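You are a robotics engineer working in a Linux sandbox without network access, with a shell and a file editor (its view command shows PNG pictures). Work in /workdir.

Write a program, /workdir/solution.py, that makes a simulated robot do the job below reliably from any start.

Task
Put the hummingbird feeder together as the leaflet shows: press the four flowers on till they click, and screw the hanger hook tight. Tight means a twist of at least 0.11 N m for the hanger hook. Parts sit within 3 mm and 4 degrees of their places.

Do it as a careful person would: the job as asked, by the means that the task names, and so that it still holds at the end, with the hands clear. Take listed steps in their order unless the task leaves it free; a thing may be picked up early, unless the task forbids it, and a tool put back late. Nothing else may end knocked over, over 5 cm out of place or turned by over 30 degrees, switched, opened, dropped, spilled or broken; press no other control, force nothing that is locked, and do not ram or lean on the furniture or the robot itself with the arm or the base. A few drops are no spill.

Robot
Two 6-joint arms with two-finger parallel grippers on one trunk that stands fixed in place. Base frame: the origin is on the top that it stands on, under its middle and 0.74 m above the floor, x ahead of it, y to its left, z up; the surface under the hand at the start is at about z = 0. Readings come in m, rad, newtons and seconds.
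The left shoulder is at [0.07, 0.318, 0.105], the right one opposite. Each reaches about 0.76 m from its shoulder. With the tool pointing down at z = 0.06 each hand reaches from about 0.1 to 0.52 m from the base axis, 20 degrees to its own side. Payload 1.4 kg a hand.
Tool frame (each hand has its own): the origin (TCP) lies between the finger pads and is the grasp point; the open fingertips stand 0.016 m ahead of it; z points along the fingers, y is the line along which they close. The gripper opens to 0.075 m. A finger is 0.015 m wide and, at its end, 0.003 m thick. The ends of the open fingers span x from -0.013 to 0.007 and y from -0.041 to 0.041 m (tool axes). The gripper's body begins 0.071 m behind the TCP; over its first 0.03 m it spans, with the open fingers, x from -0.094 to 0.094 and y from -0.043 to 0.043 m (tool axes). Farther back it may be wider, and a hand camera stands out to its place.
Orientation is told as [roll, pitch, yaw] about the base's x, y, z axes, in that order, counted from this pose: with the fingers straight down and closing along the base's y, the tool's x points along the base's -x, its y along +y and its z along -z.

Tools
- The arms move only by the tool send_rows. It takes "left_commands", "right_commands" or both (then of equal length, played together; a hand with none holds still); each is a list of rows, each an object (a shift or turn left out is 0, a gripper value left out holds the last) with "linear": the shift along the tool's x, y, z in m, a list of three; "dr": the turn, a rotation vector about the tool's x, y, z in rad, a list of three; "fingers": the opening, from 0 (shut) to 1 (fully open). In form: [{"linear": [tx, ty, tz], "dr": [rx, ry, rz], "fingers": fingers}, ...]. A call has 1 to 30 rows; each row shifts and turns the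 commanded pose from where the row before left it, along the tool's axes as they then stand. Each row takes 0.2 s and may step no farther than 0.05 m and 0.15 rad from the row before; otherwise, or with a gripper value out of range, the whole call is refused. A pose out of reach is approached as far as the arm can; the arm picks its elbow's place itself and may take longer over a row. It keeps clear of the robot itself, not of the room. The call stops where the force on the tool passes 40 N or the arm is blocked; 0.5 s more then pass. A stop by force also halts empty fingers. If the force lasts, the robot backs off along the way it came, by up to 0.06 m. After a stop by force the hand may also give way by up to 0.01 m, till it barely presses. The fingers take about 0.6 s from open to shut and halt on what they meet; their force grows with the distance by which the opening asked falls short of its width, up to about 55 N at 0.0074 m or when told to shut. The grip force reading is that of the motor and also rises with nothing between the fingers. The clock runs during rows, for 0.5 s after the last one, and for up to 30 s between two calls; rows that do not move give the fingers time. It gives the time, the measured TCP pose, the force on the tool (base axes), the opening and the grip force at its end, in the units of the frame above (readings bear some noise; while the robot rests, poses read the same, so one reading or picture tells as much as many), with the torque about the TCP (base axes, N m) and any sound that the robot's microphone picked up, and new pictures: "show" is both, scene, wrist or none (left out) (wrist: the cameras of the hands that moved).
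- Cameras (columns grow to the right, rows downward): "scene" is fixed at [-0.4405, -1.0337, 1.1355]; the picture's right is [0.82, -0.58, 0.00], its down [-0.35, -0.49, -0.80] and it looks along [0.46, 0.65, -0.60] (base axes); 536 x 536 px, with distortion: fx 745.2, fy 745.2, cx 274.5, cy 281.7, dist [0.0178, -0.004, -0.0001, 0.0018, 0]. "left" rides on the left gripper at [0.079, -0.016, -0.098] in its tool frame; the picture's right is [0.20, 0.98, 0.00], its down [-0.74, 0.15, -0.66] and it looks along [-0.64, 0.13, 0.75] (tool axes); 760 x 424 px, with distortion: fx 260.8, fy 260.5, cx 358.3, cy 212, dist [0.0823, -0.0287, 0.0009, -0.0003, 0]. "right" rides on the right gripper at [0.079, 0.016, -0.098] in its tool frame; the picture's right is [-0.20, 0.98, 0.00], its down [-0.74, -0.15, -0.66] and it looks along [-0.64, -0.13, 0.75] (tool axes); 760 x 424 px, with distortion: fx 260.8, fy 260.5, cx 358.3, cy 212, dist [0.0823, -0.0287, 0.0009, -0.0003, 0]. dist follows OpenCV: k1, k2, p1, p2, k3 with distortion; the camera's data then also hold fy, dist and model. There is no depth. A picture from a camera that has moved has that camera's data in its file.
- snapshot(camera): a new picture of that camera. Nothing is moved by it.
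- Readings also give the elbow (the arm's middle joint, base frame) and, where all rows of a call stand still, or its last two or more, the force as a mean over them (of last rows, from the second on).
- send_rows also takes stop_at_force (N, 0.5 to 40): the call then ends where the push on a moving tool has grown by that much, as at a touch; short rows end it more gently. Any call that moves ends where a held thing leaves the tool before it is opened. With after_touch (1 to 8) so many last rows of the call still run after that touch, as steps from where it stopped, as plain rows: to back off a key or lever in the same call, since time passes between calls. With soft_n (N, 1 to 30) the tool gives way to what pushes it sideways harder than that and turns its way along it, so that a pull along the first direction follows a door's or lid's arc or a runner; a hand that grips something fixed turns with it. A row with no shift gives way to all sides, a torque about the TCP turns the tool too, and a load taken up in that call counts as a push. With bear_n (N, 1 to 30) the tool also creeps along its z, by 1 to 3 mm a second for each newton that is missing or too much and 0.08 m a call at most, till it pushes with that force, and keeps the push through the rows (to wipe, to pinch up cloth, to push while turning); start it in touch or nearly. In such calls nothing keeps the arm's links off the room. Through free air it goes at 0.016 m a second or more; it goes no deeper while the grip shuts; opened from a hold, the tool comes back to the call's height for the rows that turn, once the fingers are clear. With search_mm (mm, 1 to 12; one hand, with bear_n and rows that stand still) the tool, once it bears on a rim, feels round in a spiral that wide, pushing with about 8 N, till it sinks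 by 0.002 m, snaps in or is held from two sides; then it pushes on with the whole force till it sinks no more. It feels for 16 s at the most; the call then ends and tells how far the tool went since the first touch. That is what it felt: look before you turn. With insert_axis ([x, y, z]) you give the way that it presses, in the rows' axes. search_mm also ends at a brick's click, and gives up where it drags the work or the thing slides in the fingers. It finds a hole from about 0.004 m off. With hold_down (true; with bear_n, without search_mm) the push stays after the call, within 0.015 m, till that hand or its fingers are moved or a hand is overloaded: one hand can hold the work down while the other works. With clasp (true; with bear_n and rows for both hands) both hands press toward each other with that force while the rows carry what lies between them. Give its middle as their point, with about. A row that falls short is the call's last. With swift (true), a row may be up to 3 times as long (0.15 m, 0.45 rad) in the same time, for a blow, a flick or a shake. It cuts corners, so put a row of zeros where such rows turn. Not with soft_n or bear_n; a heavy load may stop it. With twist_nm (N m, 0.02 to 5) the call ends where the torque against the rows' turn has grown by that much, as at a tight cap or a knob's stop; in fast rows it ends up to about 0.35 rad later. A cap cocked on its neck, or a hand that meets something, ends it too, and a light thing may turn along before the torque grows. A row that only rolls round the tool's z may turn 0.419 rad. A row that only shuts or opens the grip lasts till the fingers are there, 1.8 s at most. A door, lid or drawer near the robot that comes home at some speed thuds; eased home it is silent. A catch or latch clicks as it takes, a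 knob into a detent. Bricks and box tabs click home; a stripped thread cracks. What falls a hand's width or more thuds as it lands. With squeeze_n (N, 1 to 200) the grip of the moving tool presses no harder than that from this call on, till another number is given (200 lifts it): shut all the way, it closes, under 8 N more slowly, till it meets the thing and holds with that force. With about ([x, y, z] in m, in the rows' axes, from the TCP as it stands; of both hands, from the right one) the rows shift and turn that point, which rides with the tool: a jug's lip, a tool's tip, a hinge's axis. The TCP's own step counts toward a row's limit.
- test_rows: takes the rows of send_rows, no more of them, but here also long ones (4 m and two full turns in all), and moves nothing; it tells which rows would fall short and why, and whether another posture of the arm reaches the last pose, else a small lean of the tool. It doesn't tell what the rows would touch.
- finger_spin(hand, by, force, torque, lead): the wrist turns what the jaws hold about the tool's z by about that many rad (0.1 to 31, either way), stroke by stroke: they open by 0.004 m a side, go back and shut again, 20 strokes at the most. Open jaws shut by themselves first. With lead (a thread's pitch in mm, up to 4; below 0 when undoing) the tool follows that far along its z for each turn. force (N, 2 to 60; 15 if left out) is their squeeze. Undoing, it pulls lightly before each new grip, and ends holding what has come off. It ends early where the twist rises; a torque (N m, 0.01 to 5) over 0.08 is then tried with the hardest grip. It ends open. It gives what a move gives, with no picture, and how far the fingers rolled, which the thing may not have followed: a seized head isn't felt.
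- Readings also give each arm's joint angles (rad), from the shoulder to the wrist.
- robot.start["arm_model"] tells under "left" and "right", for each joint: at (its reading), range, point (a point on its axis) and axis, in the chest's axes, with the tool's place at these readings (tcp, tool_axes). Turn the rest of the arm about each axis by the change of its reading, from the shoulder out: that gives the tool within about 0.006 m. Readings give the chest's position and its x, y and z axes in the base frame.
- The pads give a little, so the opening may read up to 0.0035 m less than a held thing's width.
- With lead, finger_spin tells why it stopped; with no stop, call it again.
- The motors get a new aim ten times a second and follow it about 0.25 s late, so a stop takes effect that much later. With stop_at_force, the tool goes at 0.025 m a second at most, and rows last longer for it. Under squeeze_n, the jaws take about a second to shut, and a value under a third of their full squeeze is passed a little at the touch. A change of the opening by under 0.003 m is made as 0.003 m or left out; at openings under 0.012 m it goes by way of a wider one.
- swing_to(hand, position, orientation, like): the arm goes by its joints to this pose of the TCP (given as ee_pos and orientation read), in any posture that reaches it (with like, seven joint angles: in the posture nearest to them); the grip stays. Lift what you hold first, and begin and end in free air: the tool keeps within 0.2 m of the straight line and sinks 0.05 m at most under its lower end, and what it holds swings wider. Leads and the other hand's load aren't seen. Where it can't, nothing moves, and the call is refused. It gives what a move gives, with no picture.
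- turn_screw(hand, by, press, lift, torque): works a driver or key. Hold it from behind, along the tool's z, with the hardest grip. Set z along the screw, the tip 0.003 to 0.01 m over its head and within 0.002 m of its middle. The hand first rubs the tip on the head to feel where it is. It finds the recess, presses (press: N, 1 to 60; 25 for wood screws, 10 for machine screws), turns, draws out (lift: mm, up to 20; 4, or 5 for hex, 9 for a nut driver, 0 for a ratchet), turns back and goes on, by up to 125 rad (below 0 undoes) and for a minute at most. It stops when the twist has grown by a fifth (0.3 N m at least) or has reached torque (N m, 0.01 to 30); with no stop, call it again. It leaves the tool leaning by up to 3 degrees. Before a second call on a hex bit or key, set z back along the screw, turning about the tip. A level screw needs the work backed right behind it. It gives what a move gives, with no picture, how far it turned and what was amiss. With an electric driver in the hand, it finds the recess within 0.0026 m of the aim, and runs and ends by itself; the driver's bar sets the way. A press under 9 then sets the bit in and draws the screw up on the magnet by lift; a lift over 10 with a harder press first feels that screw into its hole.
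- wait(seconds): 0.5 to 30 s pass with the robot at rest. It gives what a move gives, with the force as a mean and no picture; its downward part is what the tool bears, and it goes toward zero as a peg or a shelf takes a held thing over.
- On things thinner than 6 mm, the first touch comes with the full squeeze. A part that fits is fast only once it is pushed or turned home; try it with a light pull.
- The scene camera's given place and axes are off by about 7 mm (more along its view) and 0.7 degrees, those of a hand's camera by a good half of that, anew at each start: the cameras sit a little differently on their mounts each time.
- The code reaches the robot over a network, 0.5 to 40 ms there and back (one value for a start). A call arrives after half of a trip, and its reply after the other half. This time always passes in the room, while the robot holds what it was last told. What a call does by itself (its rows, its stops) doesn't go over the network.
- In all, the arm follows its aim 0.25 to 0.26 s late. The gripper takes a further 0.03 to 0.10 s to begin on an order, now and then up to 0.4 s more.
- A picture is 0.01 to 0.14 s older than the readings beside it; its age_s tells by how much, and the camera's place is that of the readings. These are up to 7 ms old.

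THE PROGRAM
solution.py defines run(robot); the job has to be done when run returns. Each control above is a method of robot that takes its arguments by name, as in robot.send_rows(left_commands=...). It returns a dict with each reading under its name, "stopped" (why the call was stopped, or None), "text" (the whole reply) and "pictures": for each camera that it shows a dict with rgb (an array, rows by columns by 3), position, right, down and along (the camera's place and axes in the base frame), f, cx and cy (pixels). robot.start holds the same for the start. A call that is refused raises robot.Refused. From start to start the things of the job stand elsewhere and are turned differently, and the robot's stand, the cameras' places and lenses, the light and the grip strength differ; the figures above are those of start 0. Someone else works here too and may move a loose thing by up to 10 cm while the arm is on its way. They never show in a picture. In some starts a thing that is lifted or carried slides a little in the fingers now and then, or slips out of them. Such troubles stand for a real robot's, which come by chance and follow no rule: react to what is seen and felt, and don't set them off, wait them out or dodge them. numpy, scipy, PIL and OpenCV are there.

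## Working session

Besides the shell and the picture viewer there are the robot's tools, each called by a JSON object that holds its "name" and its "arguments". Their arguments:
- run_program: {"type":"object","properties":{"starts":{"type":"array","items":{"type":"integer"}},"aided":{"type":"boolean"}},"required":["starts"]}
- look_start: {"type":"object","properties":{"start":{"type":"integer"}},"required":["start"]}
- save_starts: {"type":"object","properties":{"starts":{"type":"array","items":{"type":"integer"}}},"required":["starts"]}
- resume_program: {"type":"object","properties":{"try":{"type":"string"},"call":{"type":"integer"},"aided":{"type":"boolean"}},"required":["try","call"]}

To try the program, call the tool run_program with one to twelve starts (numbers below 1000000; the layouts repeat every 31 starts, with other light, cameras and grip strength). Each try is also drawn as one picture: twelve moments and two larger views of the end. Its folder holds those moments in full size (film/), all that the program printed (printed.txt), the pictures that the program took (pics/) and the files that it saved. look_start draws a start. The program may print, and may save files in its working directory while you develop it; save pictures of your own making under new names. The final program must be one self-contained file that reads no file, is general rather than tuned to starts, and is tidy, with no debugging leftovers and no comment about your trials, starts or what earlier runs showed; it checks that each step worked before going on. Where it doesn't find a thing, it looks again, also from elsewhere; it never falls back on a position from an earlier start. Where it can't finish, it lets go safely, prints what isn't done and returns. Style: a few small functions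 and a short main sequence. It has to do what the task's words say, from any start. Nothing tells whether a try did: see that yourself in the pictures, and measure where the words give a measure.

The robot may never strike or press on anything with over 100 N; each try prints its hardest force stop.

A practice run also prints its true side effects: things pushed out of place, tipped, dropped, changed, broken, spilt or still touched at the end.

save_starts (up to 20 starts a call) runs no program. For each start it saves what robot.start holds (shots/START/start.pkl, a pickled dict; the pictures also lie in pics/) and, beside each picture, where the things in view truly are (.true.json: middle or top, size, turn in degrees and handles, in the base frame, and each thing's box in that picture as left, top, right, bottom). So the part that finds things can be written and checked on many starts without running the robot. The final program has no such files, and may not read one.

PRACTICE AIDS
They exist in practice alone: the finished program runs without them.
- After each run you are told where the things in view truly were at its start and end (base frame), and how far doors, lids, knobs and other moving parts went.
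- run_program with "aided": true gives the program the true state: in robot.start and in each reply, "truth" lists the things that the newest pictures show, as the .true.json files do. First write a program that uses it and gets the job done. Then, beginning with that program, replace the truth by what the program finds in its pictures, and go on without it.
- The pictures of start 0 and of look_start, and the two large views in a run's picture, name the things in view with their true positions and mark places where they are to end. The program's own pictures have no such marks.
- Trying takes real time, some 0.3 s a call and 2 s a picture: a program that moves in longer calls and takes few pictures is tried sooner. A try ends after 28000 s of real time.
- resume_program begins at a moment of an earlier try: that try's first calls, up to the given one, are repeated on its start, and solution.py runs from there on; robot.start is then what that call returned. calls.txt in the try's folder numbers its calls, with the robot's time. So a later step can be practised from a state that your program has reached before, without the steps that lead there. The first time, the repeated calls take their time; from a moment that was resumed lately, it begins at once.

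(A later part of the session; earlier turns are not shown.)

{"name": "run_program", "arguments": {"starts": [24,12,0,17,7,30], "aided": true}}

```text
start 24: the program ran to its end; ended at 49 s after 38 calls; force stops 0; side effects: none; picture: runs/008_start24/film.png
truly, at the start (base frame, m): nectar dish middle [0.345, -0.071, 0.048], turned -91.0 degrees; perch ring middle [0.565, -0.049, 0.006], turned -176.0 degrees; feeder cover middle [0.167, -0.059, 0.015], turned 173.0 degrees; ant moat middle [0.675, 0.158, 0.013], turned 139.0 degrees; feeder flower middle [0.35, 0.17, 0.008], turned -47.0 degrees; feeder flower middle [0.23, 0.217, 0.008], turned -68.0 degrees; feeder flower middle [0.269, 0.114, 0.008], turned 175.0 degrees; feeder flower middle [0.339, 0.055, 0.008], turned 30.0 degrees; hanger hook middle [0.762, -0.139, 0.012], turned -169.0 degrees; feeder leaflet middle [0.589, -0.238, 0.146], turned -168.0 degrees
truly, at the end (base frame, m): nectar dish middle [0.345, -0.071, 0.048], turned -91.0 degrees; perch ring middle [0.565, -0.049, 0.006], turned -176.0 degrees; feeder cover middle [0.167, -0.059, 0.015], turned 173.0 degrees; ant moat middle [0.675, 0.158, 0.013], turned 139.0 degrees; feeder flower middle [0.35, 0.17, 0.008], turned -47.0 degrees; feeder flower middle [0.23, 0.217, 0.008], turned -68.0 degrees; feeder flower middle [0.269, 0.114, 0.008], turned 175.0 degrees; feeder flower middle [0.339, 0.055, 0.008], turned 30.0 degrees; hanger hook middle [0.762, -0.139, 0.012], turned -169.0 degrees; feeder leaflet middle [0.589, -0.238, 0.146], turned -168.0 degrees
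truly, parts that move: side window handle turns from 0 (shut) to 90 (open) degrees: 0 at the start, 0 to 0 on the way, 0 at the end
1798233428.4540143
left [0.01080223 0.43326844 1.32699019 1.37791625 1.55189949 0.01488609]
left -40 [ -4. -10.  -1.   1.  -6.  -7.] [0.269 0.373 0.312] 6.6
left 0 [ -8.  13.   9. -10.  16.  22.] [0.276 0.226 0.306] 8.4
left 40 [ -6. -13.  -1.   0. -12.  -5.] [0.169 0.106 0.314] 10.4
left 80 [ 1. 13. -5. -1.  7.  7.] [0.02  0.076 0.311] 12.1
left 85 [-14.  -8.   3.  26.  -6.  -9.] [0.159 0.105 0.307] 17.5
left 45 [-5.  9.  8. -3.  4. -0.] [0.266 0.207 0.307] 19.3
left 5 [ 13.  -8.  -7.  -2. -10.  13.] [0.276 0.356 0.314] 21.0
left -35 [ -8.  10.   8.  -3.   0. -28.] [0.188 0.488 0.308] 22.7
right [-0.63728054  0.03120445  1.60131305  1.50916822  1.57076545 -0.61324332]
right -40 [ -9. -11.   1.   2.  -9. -13.] [ 0.269 -0.373  0.311] 30.8
right 0 [-14.  15.   1.  -4.  10.  22.] [ 0.276 -0.226  0.308] 32.6
right 40 [-11. -12.  -1.   5. -11. -10.] [ 0.169 -0.108  0.313] 34.5
right 80 [-11.  17.  -3. -19.  10.  20.] [ 0.025 -0.072  0.311] 36.3
right 85 [  1. -12.   3.   9.   3.   9.] [ 0.157 -0.102  0.311] 41.6
right 45 [ -7.   9.   9.  -2. -20. -33.] [ 0.265 -0.204  0.306] 43.4
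right 5 [-19. -16.   8.  -8. -12. -15.] [ 0.274 -0.363  0.312] 45.1
right -35 [-4. 19.  9. -9.  9. -0.] [ 0.19  -0.489  0.306] 46.9
1798233515.8064618

start 12: the program ran to its end; ended at 50 s after 38 calls; force stops 0; side effects: none; picture: runs/008_start12/film.png
truly, at the start (base frame, m): nectar dish middle [0.299, 0.154, 0.048], turned -147.0 degrees; perch ring middle [0.37, 0.377, 0.006], turned -136.0 degrees; feeder cover middle [0.14, -0.117, 0.015], turned -110.0 degrees; ant moat middle [0.594, 0.426, 0.013], turned 94.0 degrees; feeder flower middle [0.166, 0.247, 0.008], turned 76.0 degrees; feeder flower middle [0.265, -0.002, 0.008], turned 88.0 degrees; feeder flower middle [0.207, 0.055, 0.008], turned 28.0 degrees; feeder flower middle [0.011, 0.101, 0.008], turned 30.0 degrees; hanger hook middle [0.723, 0.411, 0.012], turned -30.0 degrees; hook block middle [0.659, 0.368, 0.01], turned -129.0 degrees; feeder leaflet middle [0.621, 0.044, 0.133], turned -139.0 degrees; blue pot middle [0.691, 0.599, 0.037], turned -135.0 degrees; purple pot middle [0.752, 0.537, 0.037], turned -135.0 degrees
truly, at the end (base frame, m): nectar dish middle [0.299, 0.154, 0.048], turned -147.0 degrees; perch ring middle [0.37, 0.377, 0.006], turned -136.0 degrees; feeder cover middle [0.14, -0.117, 0.015], turned -110.0 degrees; ant moat middle [0.594, 0.426, 0.013], turned 94.0 degrees; feeder flower middle [0.166, 0.247, 0.008], turned 76.0 degrees; feeder flower middle [0.265, -0.002, 0.008], turned 88.0 degrees; feeder flower middle [0.207, 0.055, 0.008], turned 28.0 degrees; feeder flower middle [0.011, 0.101, 0.008], turned 30.0 degrees; hanger hook middle [0.723, 0.411, 0.012], turned -30.0 degrees
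truly, parts that move: side window handle turns from 0 (shut) to 90 (open) degrees: 0 at the start, 0 to 0 on the way, 0 at the end; side window casement turns from 0 (shut) to 80 (open) degrees: 0 at the start, 0 to 0 on the way, 0 at the end
1798233458.3622355
left [0.01009784 0.43660766 1.29924192 1.40554201 1.55274131 0.01610784]
left -40 [ -0. -11.  -0.  -1.  -6.  -3.] [0.27  0.372 0.312] 6.4
left 0 [ 6.  9. -3.  0.  6. 22.] [0.272 0.221 0.31 ] 8.2
left 40 [ 8. -8. -3. -6. -2.  3.] [0.168 0.104 0.314] 10.1
left 80 [-2. 18.  0.  1.  2. -4.] [0.021 0.076 0.308] 11.8
left 85 [-2. -8.  2. 12.  3.  2.] [0.158 0.102 0.31 ] 17.2
left 45 [ -5.  17.   4.  -9.  -9. -25.] [0.268 0.204 0.307] 19.0
left 5 [22. -1. -8. 12. 19. 17.] [0.275 0.358 0.313] 20.7
left -35 [ 1. -4. -3.  0. -2. -3.] [0.186 0.484 0.313] 22.4
right [0.20371121 0.43583733 1.28102251 1.43817015 1.54674938 0.19870837]
right -40 [ -3. -12.  -0.   1.  -3.  -6.] [ 0.269 -0.373  0.312] 31.7
right 0 [ -1.   7. -13.   3.   1.  12.] [ 0.271 -0.222  0.314] 33.4
right 40 [ -7. -11.  -4.   4. -23. -32.] [ 0.165 -0.106  0.314] 35.2
right 80 [-14.  20.   8.   7.  -7.  -6.] [ 0.021 -0.077  0.304] 36.9
right 85 [ -3.  -8.   0. -45.  -5.   2.] [ 0.158 -0.092  0.318] 42.5
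right 45 [  8.  25. -10.   1.  46.   2.] [ 0.27  -0.208  0.312] 44.2
right 5 [  1. -12.   4.  10.   1.  -3.] [ 0.272 -0.36   0.31 ] 46.0
right -35 [10. 19. -4. -1.  5. 31.] [ 0.19  -0.485  0.308] 47.7
1798233542.3519228

start 0: the program ran to its end; ended at 50 s after 38 calls; force stops 0; side effects: none; picture: runs/008_start0/film.png
truly, at the start (base frame, m): nectar dish middle [0.377, 0.218, 0.048], turned 145.0 degrees; perch ring middle [0.338, 0.47, 0.006], turned -88.0 degrees; feeder cover middle [0.48, -0.08, 0.015], turned 178.0 degrees; ant moat middle [0.181, 0.349, 0.013], turned 2.0 degrees; feeder flower middle [0.213, 0.255, 0.008], turned -163.0 degrees; feeder flower middle [0.177, 0.188, 0.008], turned -66.0 degrees; feeder flower middle [0.193, -0.134, 0.008], turned -8.0 degrees; feeder flower middle [0.368, 0.082, 0.008], turned -72.0 degrees; hanger hook middle [0.359, 0.55, 0.019], turned 76.0 degrees; blue pot middle [0.265, 0.812, 0.037], turned -90.0 degrees; hook block middle [0.395, 0.615, 0.01], turned -90.0 degrees; purple pot middle [0.352, 0.812, 0.037], turned -90.0 degrees; pink pot middle [0.265, 0.9, 0.037], turned -90.0 degrees; yellow plant label middle [0.441, 0.8, 0.03], turned -90.0 degrees; yellow pot middle [0.352, 0.9, 0.037], turned -90.0 degrees; pink plant label middle [0.439, 0.84, 0.03], turned -90.0 degrees
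truly, at the end (base frame, m): nectar dish middle [0.377, 0.218, 0.048], turned 145.0 degrees; perch ring middle [0.338, 0.47, 0.006], turned -88.0 degrees; feeder cover middle [0.48, -0.08, 0.015], turned 178.0 degrees; ant moat middle [0.181, 0.349, 0.013], turned 2.0 degrees; feeder flower middle [0.213, 0.255, 0.008], turned -163.0 degrees; feeder flower middle [0.177, 0.188, 0.008], turned -66.0 degrees; feeder flower middle [0.193, -0.134, 0.008], turned -8.0 degrees; feeder flower middle [0.368, 0.082, 0.008], turned -72.0 degrees; hanger hook middle [0.359, 0.55, 0.019], turned 76.0 degrees; feeder leaflet middle [0.61, 0.303, 0.133], turned -90.0 degrees; hook block middle [0.395, 0.615, 0.01], turned -90.0 degrees
1798233428.4720268
left [-1.07558526  0.39916694  1.40903014  1.33862549  1.57582751 -1.0566317 ]
left -40 [ -1. -18.   5.   1.  -3.  -6.] [0.268 0.372 0.311] 5.8
left 0 [-7. 17.  5. -7.  5.  1.] [0.275 0.224 0.306] 7.6
left 40 [ -9. -16.  -1.   1. -22. -10.] [0.167 0.106 0.315] 9.4
left 80 [-10.  18.  -4.   4.  -0.   5.] [0.022 0.076 0.309] 11.1
left 85 [ -9. -15.   1.  -4.  -1.  -3.] [0.159 0.102 0.313] 16.7
left 45 [-11.  19.   3.  10.  13.  -1.] [0.268 0.21  0.306] 18.5
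left 5 [  1. -12.   2.  -2.  -8.   9.] [0.274 0.359 0.311] 20.3
left -35 [ 1. 14. -2.  0. 15. -6.] [0.188 0.488 0.31 ] 22.0
right [0.01068249 0.44810378 1.28353253 1.41874299 1.55261148 0.01576333]
right -40 [ -8. -12.  -1.  -2.  -4. -11.] [ 0.269 -0.374  0.313] 31.0
right 0 [ 9. 14. -2.  3. 13. 10.] [ 0.272 -0.221  0.308] 32.8
right 40 [ -7. -14.  -1.   5. -25. -13.] [ 0.165 -0.106  0.314] 34.8
right 80 [-7. 15.  4.  1.  0. -3.] [ 0.021 -0.077  0.306] 36.5
right 85 [  0. -14.   8. -17.   4.   3.] [ 0.158 -0.099  0.312] 42.4
right 45 [-3. 23. -8.  6. -7. -6.] [ 0.267 -0.204  0.308] 44.1
right 5 [ 12. -10.   4.  -2.  26.  16.] [ 0.274 -0.361  0.313] 46.1
right -35 [12. 15. -0.  3.  2.  9.] [ 0.191 -0.485  0.307] 47.8
1798233515.380688

start 17: the program ran to its end; ended at 51 s after 38 calls; force stops 0; side effects: none; picture: runs/008_start17/film.png
truly, at the start (base frame, m): nectar dish middle [0.38, -0.289, 0.048], turned 32.0 degrees; perch ring middle [0.34, -0.058, 0.006], turned -93.0 degrees; feeder cover middle [0.191, -0.664, 0.015], turned -152.0 degrees; ant moat middle [0.28, 0.172, 0.013], turned -107.0 degrees; feeder flower middle [0.242, -0.238, 0.008], turned 143.0 degrees; feeder flower middle [0.135, -0.261, 0.008], turned 60.0 degrees; feeder flower middle [0.227, -0.488, 0.008], turned -66.0 degrees; feeder flower middle [0.227, -0.388, 0.008], turned 174.0 degrees; hanger hook middle [0.211, -0.12, 0.009], turned -109.0 degrees; yellow plant label middle [0.441, 0.3, 0.03], turned -90.0 degrees; purple pot middle [0.352, 0.312, 0.037], turned -90.0 degrees; pink plant label middle [0.439, 0.34, 0.03], turned -90.0 degrees; purple plant label middle [0.439, 0.38, 0.03], turned -90.0 degrees; label stand middle [0.44, 0.36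, 0.011], turned -90.0 degrees; yellow pot middle [0.352, 0.4, 0.037], turned -90.0 degrees; blue plant label middle [0.439, 0.42, 0.03], turned -90.0 degrees
truly, at the end (base frame, m): nectar dish middle [0.38, -0.289, 0.048], turned 32.0 degrees; perch ring middle [0.34, -0.058, 0.006], turned -93.0 degrees; feeder cover middle [0.191, -0.664, 0.015], turned -152.0 degrees; ant moat middle [0.28, 0.172, 0.013], turned -107.0 degrees; feeder flower middle [0.242, -0.238, 0.008], turned 143.0 degrees; feeder flower middle [0.135, -0.261, 0.008], turned 60.0 degrees; feeder flower middle [0.227, -0.488, 0.008], turned -66.0 degrees; feeder flower middle [0.227, -0.388, 0.008], turned 174.0 degrees; hanger hook middle [0.211, -0.12, 0.009], turned -109.0 degrees; blue pot middle [0.265, 0.312, 0.037], turned -90.0 degrees; pink pot middle [0.265, 0.4, 0.037], turned -90.0 degrees; yellow pot middle [0.352, 0.4, 0.037], turned -90.0 degrees; yellow plant label middle [0.441, 0.3, 0.03], turned -90.0 degrees; pink plant label middle [0.439, 0.34, 0.03], turned -90.0 degrees; purple plant label middle [0.439, 0.38, 0.03], turned -90.0 degrees; label stand middle [0.44, 0.36, 0.011], turned -90.0 degrees
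1798233428.3495698
left [0.01230676 0.43192512 1.35433691 1.35705336 1.54980139 0.01518821]
left -40 [  2. -13.   7.  -4.  -1.  -4.] [0.27  0.372 0.311] 6.7
left 0 [ -4.  15.  -1.   7. -19.   6.] [0.272 0.219 0.309] 8.6
left 40 [-10. -14.  -5.   6.  -3. -35.] [0.168 0.109 0.314] 10.4
left 80 [-2. 15.  1. -3.  3.  4.] [0.021 0.076 0.308] 12.2
left 85 [ -0. -13.  10.  -5.   3.   6.] [0.158 0.1   0.311] 17.6
left 45 [ 4.  8.  3.  7. -1. -7.] [0.264 0.206 0.308] 19.4
left 5 [-17.  -7.  -6.  -1.  -1.   8.] [0.273 0.365 0.313] 21.2
left -35 [-7.  8.  6. 10. 14. -9.] [0.183 0.487 0.308] 23.0
right [0.01104781 0.44634812 1.29053595 1.41439013 1.54660472 0.01604547]
right -40 [ -9. -13.  -2.   4.  -6. -12.] [ 0.268 -0.373  0.312] 32.0
right 0 [-1. 15. 11. -8. 40. 28.] [ 0.277 -0.229  0.304] 33.8
right 40 [-14.  -5. -13.  14.  -4. -11.] [ 0.171 -0.108  0.314] 35.8
right 80 [-13.  12.  12. -13.  13.  11.] [ 0.025 -0.075  0.306] 37.6
right 85 [ -4. -14.  -6.  31.  -8.   4.] [ 0.156 -0.107  0.31 ] 43.0
right 45 [ -1.   9.  10.  -5.  -3. -30.] [ 0.266 -0.204  0.307] 44.8
right 5 [ 11. -19.  11.  -1.   2.   7.] [ 0.273 -0.358  0.311] 46.8
right -35 [ -0.   8.   7.   4. -28. -26.] [ 0.192 -0.483  0.306] 48.6
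1798233516.418791

start 7: the program ran to its end; ended at 51 s after 38 calls; force stops 0; side effects: none; picture: runs/008_start7/film.png
truly, at the start (base frame, m): nectar dish middle [0.255, 0.057, 0.048], turned -99.0 degrees; perch ring middle [0.388, 0.263, 0.006], turned -85.0 degrees; feeder cover middle [0.378, -0.264, 0.015], turned 100.0 degrees; ant moat middle [0.062, 0.098, 0.013], turned 92.0 degrees; feeder flower middle [0.458, 0.09, 0.008], turned -45.0 degrees; feeder flower middle [0.405, -0.122, 0.008], turned 19.0 degrees; feeder flower middle [0.395, -0.053, 0.008], turned 138.0 degrees; feeder flower middle [0.107, -0.051, 0.008], turned -104.0 degrees; hanger hook middle [0.469, 0.21, 0.014], turned 48.0 degrees; hook block middle [0.395, 0.415, 0.01], turned -90.0 degrees; feeder leaflet middle [0.609, 0.191, 0.133], turned -90.0 degrees; yellow plant label middle [0.441, 0.6, 0.03], turned -90.0 degrees; purple pot middle [0.352, 0.612, 0.037], turned -90.0 degrees; pink plant label middle [0.439, 0.64, 0.03], turned -90.0 degrees; label stand middle [0.44, 0.66, 0.011], turned -90.0 degrees; purple plant label middle [0.439, 0.68, 0.03], turned -90.0 degrees
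truly, at the end (base frame, m): nectar dish middle [0.255, 0.057, 0.048], turned -99.0 degrees; perch ring middle [0.388, 0.263, 0.006], turned -85.0 degrees; feeder cover middle [0.378, -0.264, 0.015], turned 100.0 degrees; ant moat middle [0.062, 0.098, 0.013], turned 92.0 degrees; feeder flower middle [0.458, 0.09, 0.008], turned -45.0 degrees; feeder flower middle [0.405, -0.122, 0.008], turned 19.0 degrees; feeder flower middle [0.395, -0.053, 0.008], turned 138.0 degrees; hanger hook middle [0.469, 0.21, 0.014], turned 48.0 degrees; hook block middle [0.395, 0.415, 0.01], turned -90.0 degrees; blue pot middle [0.265, 0.612, 0.037], turned -90.0 degrees; purple pot middle [0.352, 0.612, 0.037], turned -90.0 degrees; feeder leaflet middle [0.609, 0.191, 0.133], turned -90.0 degrees; yellow plant label middle [0.441, 0.6, 0.03], turned -90.0 degrees; pink plant label middle [0.439, 0.64, 0.03], turned -90.0 degrees; pink pot middle [0.265, 0.7, 0.037], turned -90.0 degrees; yellow pot middle [0.352, 0.7, 0.037], turned -90.0 degrees
1798233428.3480785
left [0.01092162 0.43183274 1.33964411 1.36977016 1.54969669 0.0160236 ]
left -40 [ -8. -10.   3.  -4.  -9.  -7.] [0.27  0.374 0.312] 6.7
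left 0 [ 3. 12.  0.  7.  1. 10.] [0.271 0.221 0.308] 8.4
left 40 [  0.  -8.  -2.   0. -14.  -5.] [0.167 0.105 0.313] 10.2
left 80 [ 4. 15. -2. -6.  3.  9.] [0.019 0.076 0.31 ] 11.9
left 85 [  5. -14.   6.   5.   2.   6.] [0.156 0.101 0.311] 17.3
left 45 [ 7. 16. -2.  0. 14. -3.] [0.266 0.206 0.309] 19.1
left 5 [ -1. -15.  -2.  -8.  -3.   0.] [0.274 0.36  0.315] 20.9
left -35 [13. 13.  3.  9. 35. 25.] [0.185 0.487 0.309] 22.6
right [0.00889506 0.44686533 1.28762551 1.41069026 1.5517736  0.02089419]
right -40 [ -4.  -9.   0.   5.  -6. -12.] [ 0.269 -0.372  0.311] 31.8
right 0 [ 7.  8.  8. -3. 30. 40.] [ 0.274 -0.225  0.306] 33.5
right 40 [  7. -10.  -1. -11.   3.   3.] [ 0.17  -0.104  0.314] 35.5
right 80 [-12.  10.   1.  -5. -12.  -8.] [ 0.021 -0.076  0.31 ] 37.2
right 85 [  4. -11. -13.  33.   7.  13.] [ 0.156 -0.106  0.312] 42.6
right 45 [ -6.  14.  -1.   1. -26. -35.] [ 0.265 -0.202  0.308] 44.4
right 5 [ 4. -9.  5. -6.  6. -0.] [ 0.275 -0.359  0.312] 46.3
right -35 [ -0.   7.   4.   3. -16.  -3.] [ 0.19  -0.484  0.307] 48.1
1798233515.6349778

start 30: the program ran to its end; ended at 49 s after 38 calls; force stops 0; side effects: none; picture: runs/008_start30/film.png
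truly, at the start (base frame, m): nectar dish middle [0.343, 0.205, 0.048], turned -108.0 degrees; perch ring middle [0.307, 0.438, 0.006], turned -85.0 degrees; feeder cover middle [0.464, -0.05, 0.015], turned -47.0 degrees; ant moat middle [0.531, 0.594, 0.013], turned -49.0 degrees; feeder flower middle [0.196, 0.193, 0.008], turned -145.0 degrees; feeder flower middle [0.49, 0.269, 0.008], turned 21.0 degrees; feeder flower middle [0.057, 0.074, 0.008], turned 5.0 degrees; feeder flower middle [0.071, -0.091, 0.008], turned -56.0 degrees; hanger hook middle [0.428, 0.686, 0.011], turned -73.0 degrees; blue pot middle [0.265, 0.812, 0.037], turned -90.0 degrees; hook block middle [0.395, 0.615, 0.01], turned -90.0 degrees; pink pot middle [0.265, 0.9, 0.037], turned -90.0 degrees; yellow plant label middle [0.441, 0.8, 0.03], turned -90.0 degrees; yellow pot middle [0.352, 0.9, 0.037], turned -90.0 degrees; pink plant label middle [0.439, 0.84, 0.03], turned -90.0 degrees; label stand middle [0.44, 0.86, 0.011], turned -90.0 degrees
truly, at the end (base frame, m): nectar dish middle [0.343, 0.205, 0.048], turned -108.0 degrees; perch ring middle [0.307, 0.438, 0.006], turned -85.0 degrees; feeder cover middle [0.464, -0.05, 0.015], turned -47.0 degrees; ant moat middle [0.531, 0.594, 0.013], turned -49.0 degrees; feeder flower middle [0.196, 0.193, 0.008], turned -145.0 degrees; feeder flower middle [0.49, 0.269, 0.008], turned 21.0 degrees; feeder flower middle [0.057, 0.074, 0.008], turned 5.0 degrees; feeder flower middle [0.071, -0.091, 0.008], turned -56.0 degrees; hanger hook middle [0.428, 0.686, 0.011], turned -73.0 degrees; feeder leaflet middle [0.621, 0.295, 0.133], turned -90.0 degrees; hook block middle [0.395, 0.615, 0.01], turned -90.0 degrees
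1798233458.2227716
left [-1.0889584   0.39505123  1.41728226  1.33965157  1.57538615 -1.06787478]
left -40 [ -0. -16.   0.   7.  -4.  -9.] [0.268 0.371 0.311] 5.8
left 0 [ 4. 13.  2.  0.  5.  7.] [0.272 0.221 0.307] 7.5
left 40 [-11. -13.  -2.   3. -23.  -8.] [0.167 0.106 0.314] 9.5
left 80 [10. 13. -2. -3.  9. 11.] [0.018 0.077 0.309] 11.2
left 85 [ -1. -11.   1.  -7.   2.   7.] [0.158 0.099 0.314] 16.7
left 45 [  8.  21.   3.  -2.   7. -12.] [0.268 0.203 0.307] 18.5
left 5 [  9. -16.   4.  -2.   3.   3.] [0.274 0.359 0.313] 20.2
left -35 [-1. 18. -5.  3. -5. -4.] [0.19  0.487 0.308] 22.0
right [0.00847811 0.44431866 1.29069068 1.41511097 1.54962868 0.02060771]
right -40 [ 11. -11.   2.  -2.  10.  -2.] [ 0.27  -0.371  0.311] 30.9
right 0 [ -7.  11.  -2.  11. -19.  -8.] [ 0.269 -0.22   0.309] 32.6
right 40 [-1. -5. -1.  6.  1. -3.] [ 0.169 -0.106  0.311] 34.4
right 80 [ 9. 14.  7. -9. 12. 13.] [ 0.019 -0.076  0.307] 36.1
right 85 [ 12. -14.   1.   5.   9.  14.] [ 0.155 -0.101  0.312] 41.7
right 45 [-3. 15.  0. -1.  0. -2.] [ 0.266 -0.206  0.308] 43.5
right 5 [ -2. -10.  -7.  -8.  -5.  -1.] [ 0.276 -0.36   0.316] 45.2
right -35 [11. 16. -1.  9. 23. 24.] [ 0.187 -0.486  0.308] 46.9
1798233539.993561
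```

```bash
cd /workdir && ls -la . src dev runs && cat src/a_geo.py src/b_shape.py
```

```text
.:
total 36
drwxr-xr-x  8 agent agent 4096 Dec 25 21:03 .
drwxr-xr-x 22 root  root  4096 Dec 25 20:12 ..
drwxr-xr-x  3 agent agent 4096 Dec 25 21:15 dev
drwxr-xr-x  2 agent agent 4096 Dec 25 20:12 pics
drwxr-xr-x 13 agent agent 4096 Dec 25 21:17 runs
drwxr-xr-x 42 agent agent 4096 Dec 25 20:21 shots
-rw-r--r--  1 agent agent  863 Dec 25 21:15 solution.py
drwxr-xr-x  2 agent agent 4096 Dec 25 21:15 src
drwxr-xr-x  3 agent agent 4096 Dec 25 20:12 start0

dev:
total 8160
drwxr-xr-x 3 agent agent    4096 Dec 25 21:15 .
drwxr-xr-x 8 agent agent    4096 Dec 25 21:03 ..
drwxr-xr-x 2 agent agent    4096 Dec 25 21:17 __pycache__
-rw-r--r-- 1 agent agent 1974082 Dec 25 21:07 a.png
-rw-r--r-- 1 agent agent 2128406 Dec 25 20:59 b.png
-rw-r--r-- 1 agent agent    3822 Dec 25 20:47 ctl.py
-rw-r--r-- 1 agent agent    1136 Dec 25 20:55 d1.py
-rw-r--r-- 1 agent agent     678 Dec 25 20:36 f1.py
-rw-r--r-- 1 agent agent     683 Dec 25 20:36 f2.py
-rw-r--r-- 1 agent agent    1630 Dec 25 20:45 f3.py
-rw-r--r-- 1 agent agent     968 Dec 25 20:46 f4.py
-rw-r--r-- 1 agent agent     288 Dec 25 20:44 fing.npy
-rw-r--r-- 1 agent agent    4835 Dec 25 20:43 fing.py
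-rw-r--r-- 1 agent agent    2174 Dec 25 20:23 kin.py
-rw-r--r-- 1 agent agent     311 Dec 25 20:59 l1.py
-rw-r--r-- 1 agent agent     669 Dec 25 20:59 l2.py
-rw-r--r-- 1 agent agent  210143 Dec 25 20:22 lay.png
-rw-r--r-- 1 agent agent    1664 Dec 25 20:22 lay.py
-rw-r--r-- 1 agent agent    3482 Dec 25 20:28 lib.py
-rw-r--r-- 1 agent agent 3866608 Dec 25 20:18 m1.png
-rw-r--r-- 1 agent agent     699 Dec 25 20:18 mont.py
-rw-r--r-- 1 agent agent   45099 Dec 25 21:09 obs5.pkl
-rw-r--r-- 1 agent agent     962 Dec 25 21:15 rec.py
-rw-r--r-- 1 agent agent    1283 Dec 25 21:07 s1.py
-rw-r--r-- 1 agent agent     878 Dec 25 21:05 s2.py
-rw-r--r-- 1 agent agent    1444 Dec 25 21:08 s3.py
-rw-r--r-- 1 agent agent    1388 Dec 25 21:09 s4.py
-rw-r--r-- 1 agent agent    1786 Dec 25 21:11 s5.py
-rw-r--r-- 1 agent agent    8608 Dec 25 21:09 shapes.py
-rw-r--r-- 1 agent agent    4741 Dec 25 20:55 sil.py
-rw-r--r-- 1 agent agent    3474 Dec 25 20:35 vis.py

runs:
total 52
drwxr-xr-x 13 agent agent 4096 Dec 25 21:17 .
drwxr-xr-x  8 agent agent 4096 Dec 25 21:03 ..
drwxr-xr-x  3 agent agent 4096 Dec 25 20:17 002_start1
drwxr-xr-x  4 agent agent 4096 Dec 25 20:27 004_start1
drwxr-xr-x  4 agent agent 4096 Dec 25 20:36 005_start29
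drwxr-xr-x  4 agent agent 4096 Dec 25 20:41 006_start29
drwxr-xr-x  4 agent agent 4096 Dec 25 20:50 007_start29
drwxr-xr-x  4 agent agent 4096 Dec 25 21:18 008_start0
drwxr-xr-x  4 agent agent 4096 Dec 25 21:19 008_start12
drwxr-xr-x  4 agent agent 4096 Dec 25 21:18 008_start17
drwxr-xr-x  4 agent agent 4096 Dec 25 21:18 008_start24
drwxr-xr-x  4 agent agent 4096 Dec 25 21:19 008_start30
drwxr-xr-x  4 agent agent 4096 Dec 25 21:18 008_start7

src:
total 36
drwxr-xr-x 2 agent agent 4096 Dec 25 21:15 .
drwxr-xr-x 8 agent agent 4096 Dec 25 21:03 ..
-rw-r--r-- 1 agent agent 1323 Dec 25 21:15 a_geo.py
-rw-r--r-- 1 agent agent 4122 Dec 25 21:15 b_shape.py
-rw-r--r-- 1 agent agent 7559 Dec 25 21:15 c_view.py
-rw-r--r-- 1 agent agent 7780 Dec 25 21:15 d_arm.py
from dataclasses import dataclass

import cv2
import numpy as np
from scipy.spatial.transform import Rotation

norm, inv, rad = np.linalg.norm, np.linalg.inv, np.radians
UP = np.array([0., 0., 1.])
DOWN = np.diag([-1., 1., -1.])


# ---------------------------------------------------------------- poses (4 x 4 matrices)

def rot(vector):
    return cv2.Rodrigues(np.array(vector, float))[0]


def rotvec(matrix):
    return Rotation.from_matrix(matrix).as_rotvec()


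def pose(place=(0, 0, 0), axes=np.eye(3)):
    result = np.eye(4)
    result[:3, :3], result[:3, 3] = axes, place
    return result


def moved(start, step):
    """The pose shifted by step[:3] and turned about its own origin by step[3:]."""
    return pose(start[:3, 3] + step[:3], rot(step[3:]) @ start[:3, :3])


def gap(start, end):
    """The step that takes one pose to the other."""
    return np.r_[end[:3, 3] - start[:3, 3], rotvec(end[:3, :3] @ start[:3, :3].T)]


def raised(start, height):
    return pose(height * UP) @ start


def apply(frame, points):
    return points @ frame[:3, :3].T + frame[:3, 3]


def heading(angle):
    return np.array([np.cos(angle), np.sin(angle), 0])


def bearing(vector):
    return np.arctan2(vector[1], vector[0])


def wrap(angle, period=2 * np.pi):
    return (angle + period / 2) % period - period / 2


# ---------------------------------------------------------------- shapes (given in mm, as convex pieces)

def lathe(*profile, at=(0, 0), corners=32):
    turns = np.arange(corners) * 2 * np.pi / corners
    return np.concatenate([np.c_[at[0] + r * np.cos(turns), at[1] + r * np.sin(turns), np.full(corners, z)]
                           for r, z in profile]) / 1000


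def band(inner, outer, low, high):
    cuts = lathe((inner, low), (outer, low), (inner, high), (outer, high), corners=64).reshape(4, -1, 3)
    return [np.r_[cuts[:, k - 1], cuts[:, k]] for k in range(64)]


def box(xs, ys, zs):
    return np.array([[x, y, z] for x in xs for y in ys for z in zs]) / 1000


def around(piece, count):
    return [piece @ rot(2 * np.pi * k / count * UP).T for k in range(count)]


def wire(radius, path):
    ball = lathe((.7 * radius, -.7 * radius), (radius, 0), (.7 * radius, .7 * radius), corners=8)
    return [np.r_[ball + a, ball + b] for a, b in zip(path, path[1:])]


def lifted(pieces, height):
    return [piece + height * UP for piece in pieces]


def jaws(opening):
    """Both fingers, from cuts along the tool's z: front edge, outer face, back edge, inner face."""
    cuts = [np.array([[front, 0, z], [front, outer, z], [back, inner, z]]) / 1000 + [0, opening / 2, 0]
            for z, front, outer, back, inner in FINGER]
    return [np.r_[a, b] * [1, side, 1] for a, b in zip(cuts, cuts[1:]) for side in (1, -1)]


@dataclass(eq=False)
class Shape:
    layers: list            # (colour, pieces); each layer hides those after it
    holes: list = ()        # rims of dark holes
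    turns: tuple = (0,)     # turns about its axis, in degrees, from which a fit is started
    radius: float = 0
    sign: tuple = ()        # to search by: colour, inner and outer radius, heights
    grip: tuple = ()        # height, width and gap of the open fingers where it is taken


FINGER = [(16, 6.4, 2.5, -5.4, .1), (12, 6.3, 3.5, -9, 0), (2, 6.3, 5.2, -18.1, .15), (-11, 6.5, 7.4, -29.8, .9),
          (-25, 6.6, 13, -42.5, 1.7), (-40, 6.6, 19.3, -56.1, 2.7), (-71, 6.6, 32, -84, 4.6)]
PALM = box((7, -90), (-80, 80), (-45, -90))
LEDGE, BRIM, HUB, PEG, TIP = .018, .0315, .0285, .0182, .096
BANDS = band(93, 98, 0, 10.5) + band(68.2, 72, 0, 10.3)
LID = [lathe((72, 0), (72, 8.7), (69.5, 10.9), corners=64), lathe((16, 10), (16, 27.5), (15, 28.5))]
LID += around(lathe((5, 10), (5, 18.2), at=(47.6, 0), corners=12), 4)
PORTS = around(lathe((1.75, 18.2), at=(47.6, 0), corners=12), 4)
THREAD = lathe((2.8, 85), (2.8, 95), (2, 96))
LOOP = [(.0133 * np.cos(a), 0, .1018 + .0133 * np.sin(a)) for a in np.linspace(-.8, 3.73, 10)]

DISH = Shape([('brass', [lathe((4.7, 2.3), (4.7, 88.7)), THREAD]),
              ('pale', [lathe((62, 0), (67, 15), corners=64), lathe((72.5, 14.4), (72.5, 18), corners=64),
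                        lathe((67.8, 18), (67.8, 37.5), corners=64)])],
             radius=.0725, sign=('brass', 0, .005, (.02, .045, .07)), grip=(.065, .0095, .04))
RING = Shape([('red', BANDS + around(box((70, 94), (-3, 3), (2.4, 8.3)), 8))], turns=range(0, 45, 9),
             radius=.098, sign=('red', .068, .098, (.006,)), grip=(.003, .005, .021))
COVER = Shape([('red', LID)], [lathe((5.7, 28.5), corners=12)] + PORTS, turns=range(0, 90, 10),
              radius=.072, sign=('red', 0, .072, (.008,)), grip=(.015, .032, .052))
FLOWER = Shape([('yellow', [lathe((8.5, 0), (8.5, 12))] + around(lathe((6.3, 14.5), (6.3, 15.8), at=(8.8, 0)), 5))],
               [lathe((1.7, 11), corners=12)], turns=range(0, 72, 18),
               radius=.015, sign=('yellow', 0, .015, (.012,)), grip=(.005, .028, .05))
MOAT = Shape([('green', [lathe((24.6, 0), (25.5, 23), corners=48), lathe((9.5, 20), (9.5, 25.5))])],
             [lathe((5.7, 25.5), corners=12)],
             radius=.0255, sign=('green', 0, .026, (.013,)), grip=(.006, .051, .075))
HOOK = Shape([('brass', [lathe((7.8, 0), (7.8, 15)), lathe((12.4, 12.2), (12.4, 26.3))]
               + wire(1.75, [(0, 0, .025), (0, 0, .0845)] + LOOP))], turns=range(0, 360, 30),
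             radius=.0155, sign=('brass', 0, .013, (.014,)), grip=(.019, .025, .045))
```

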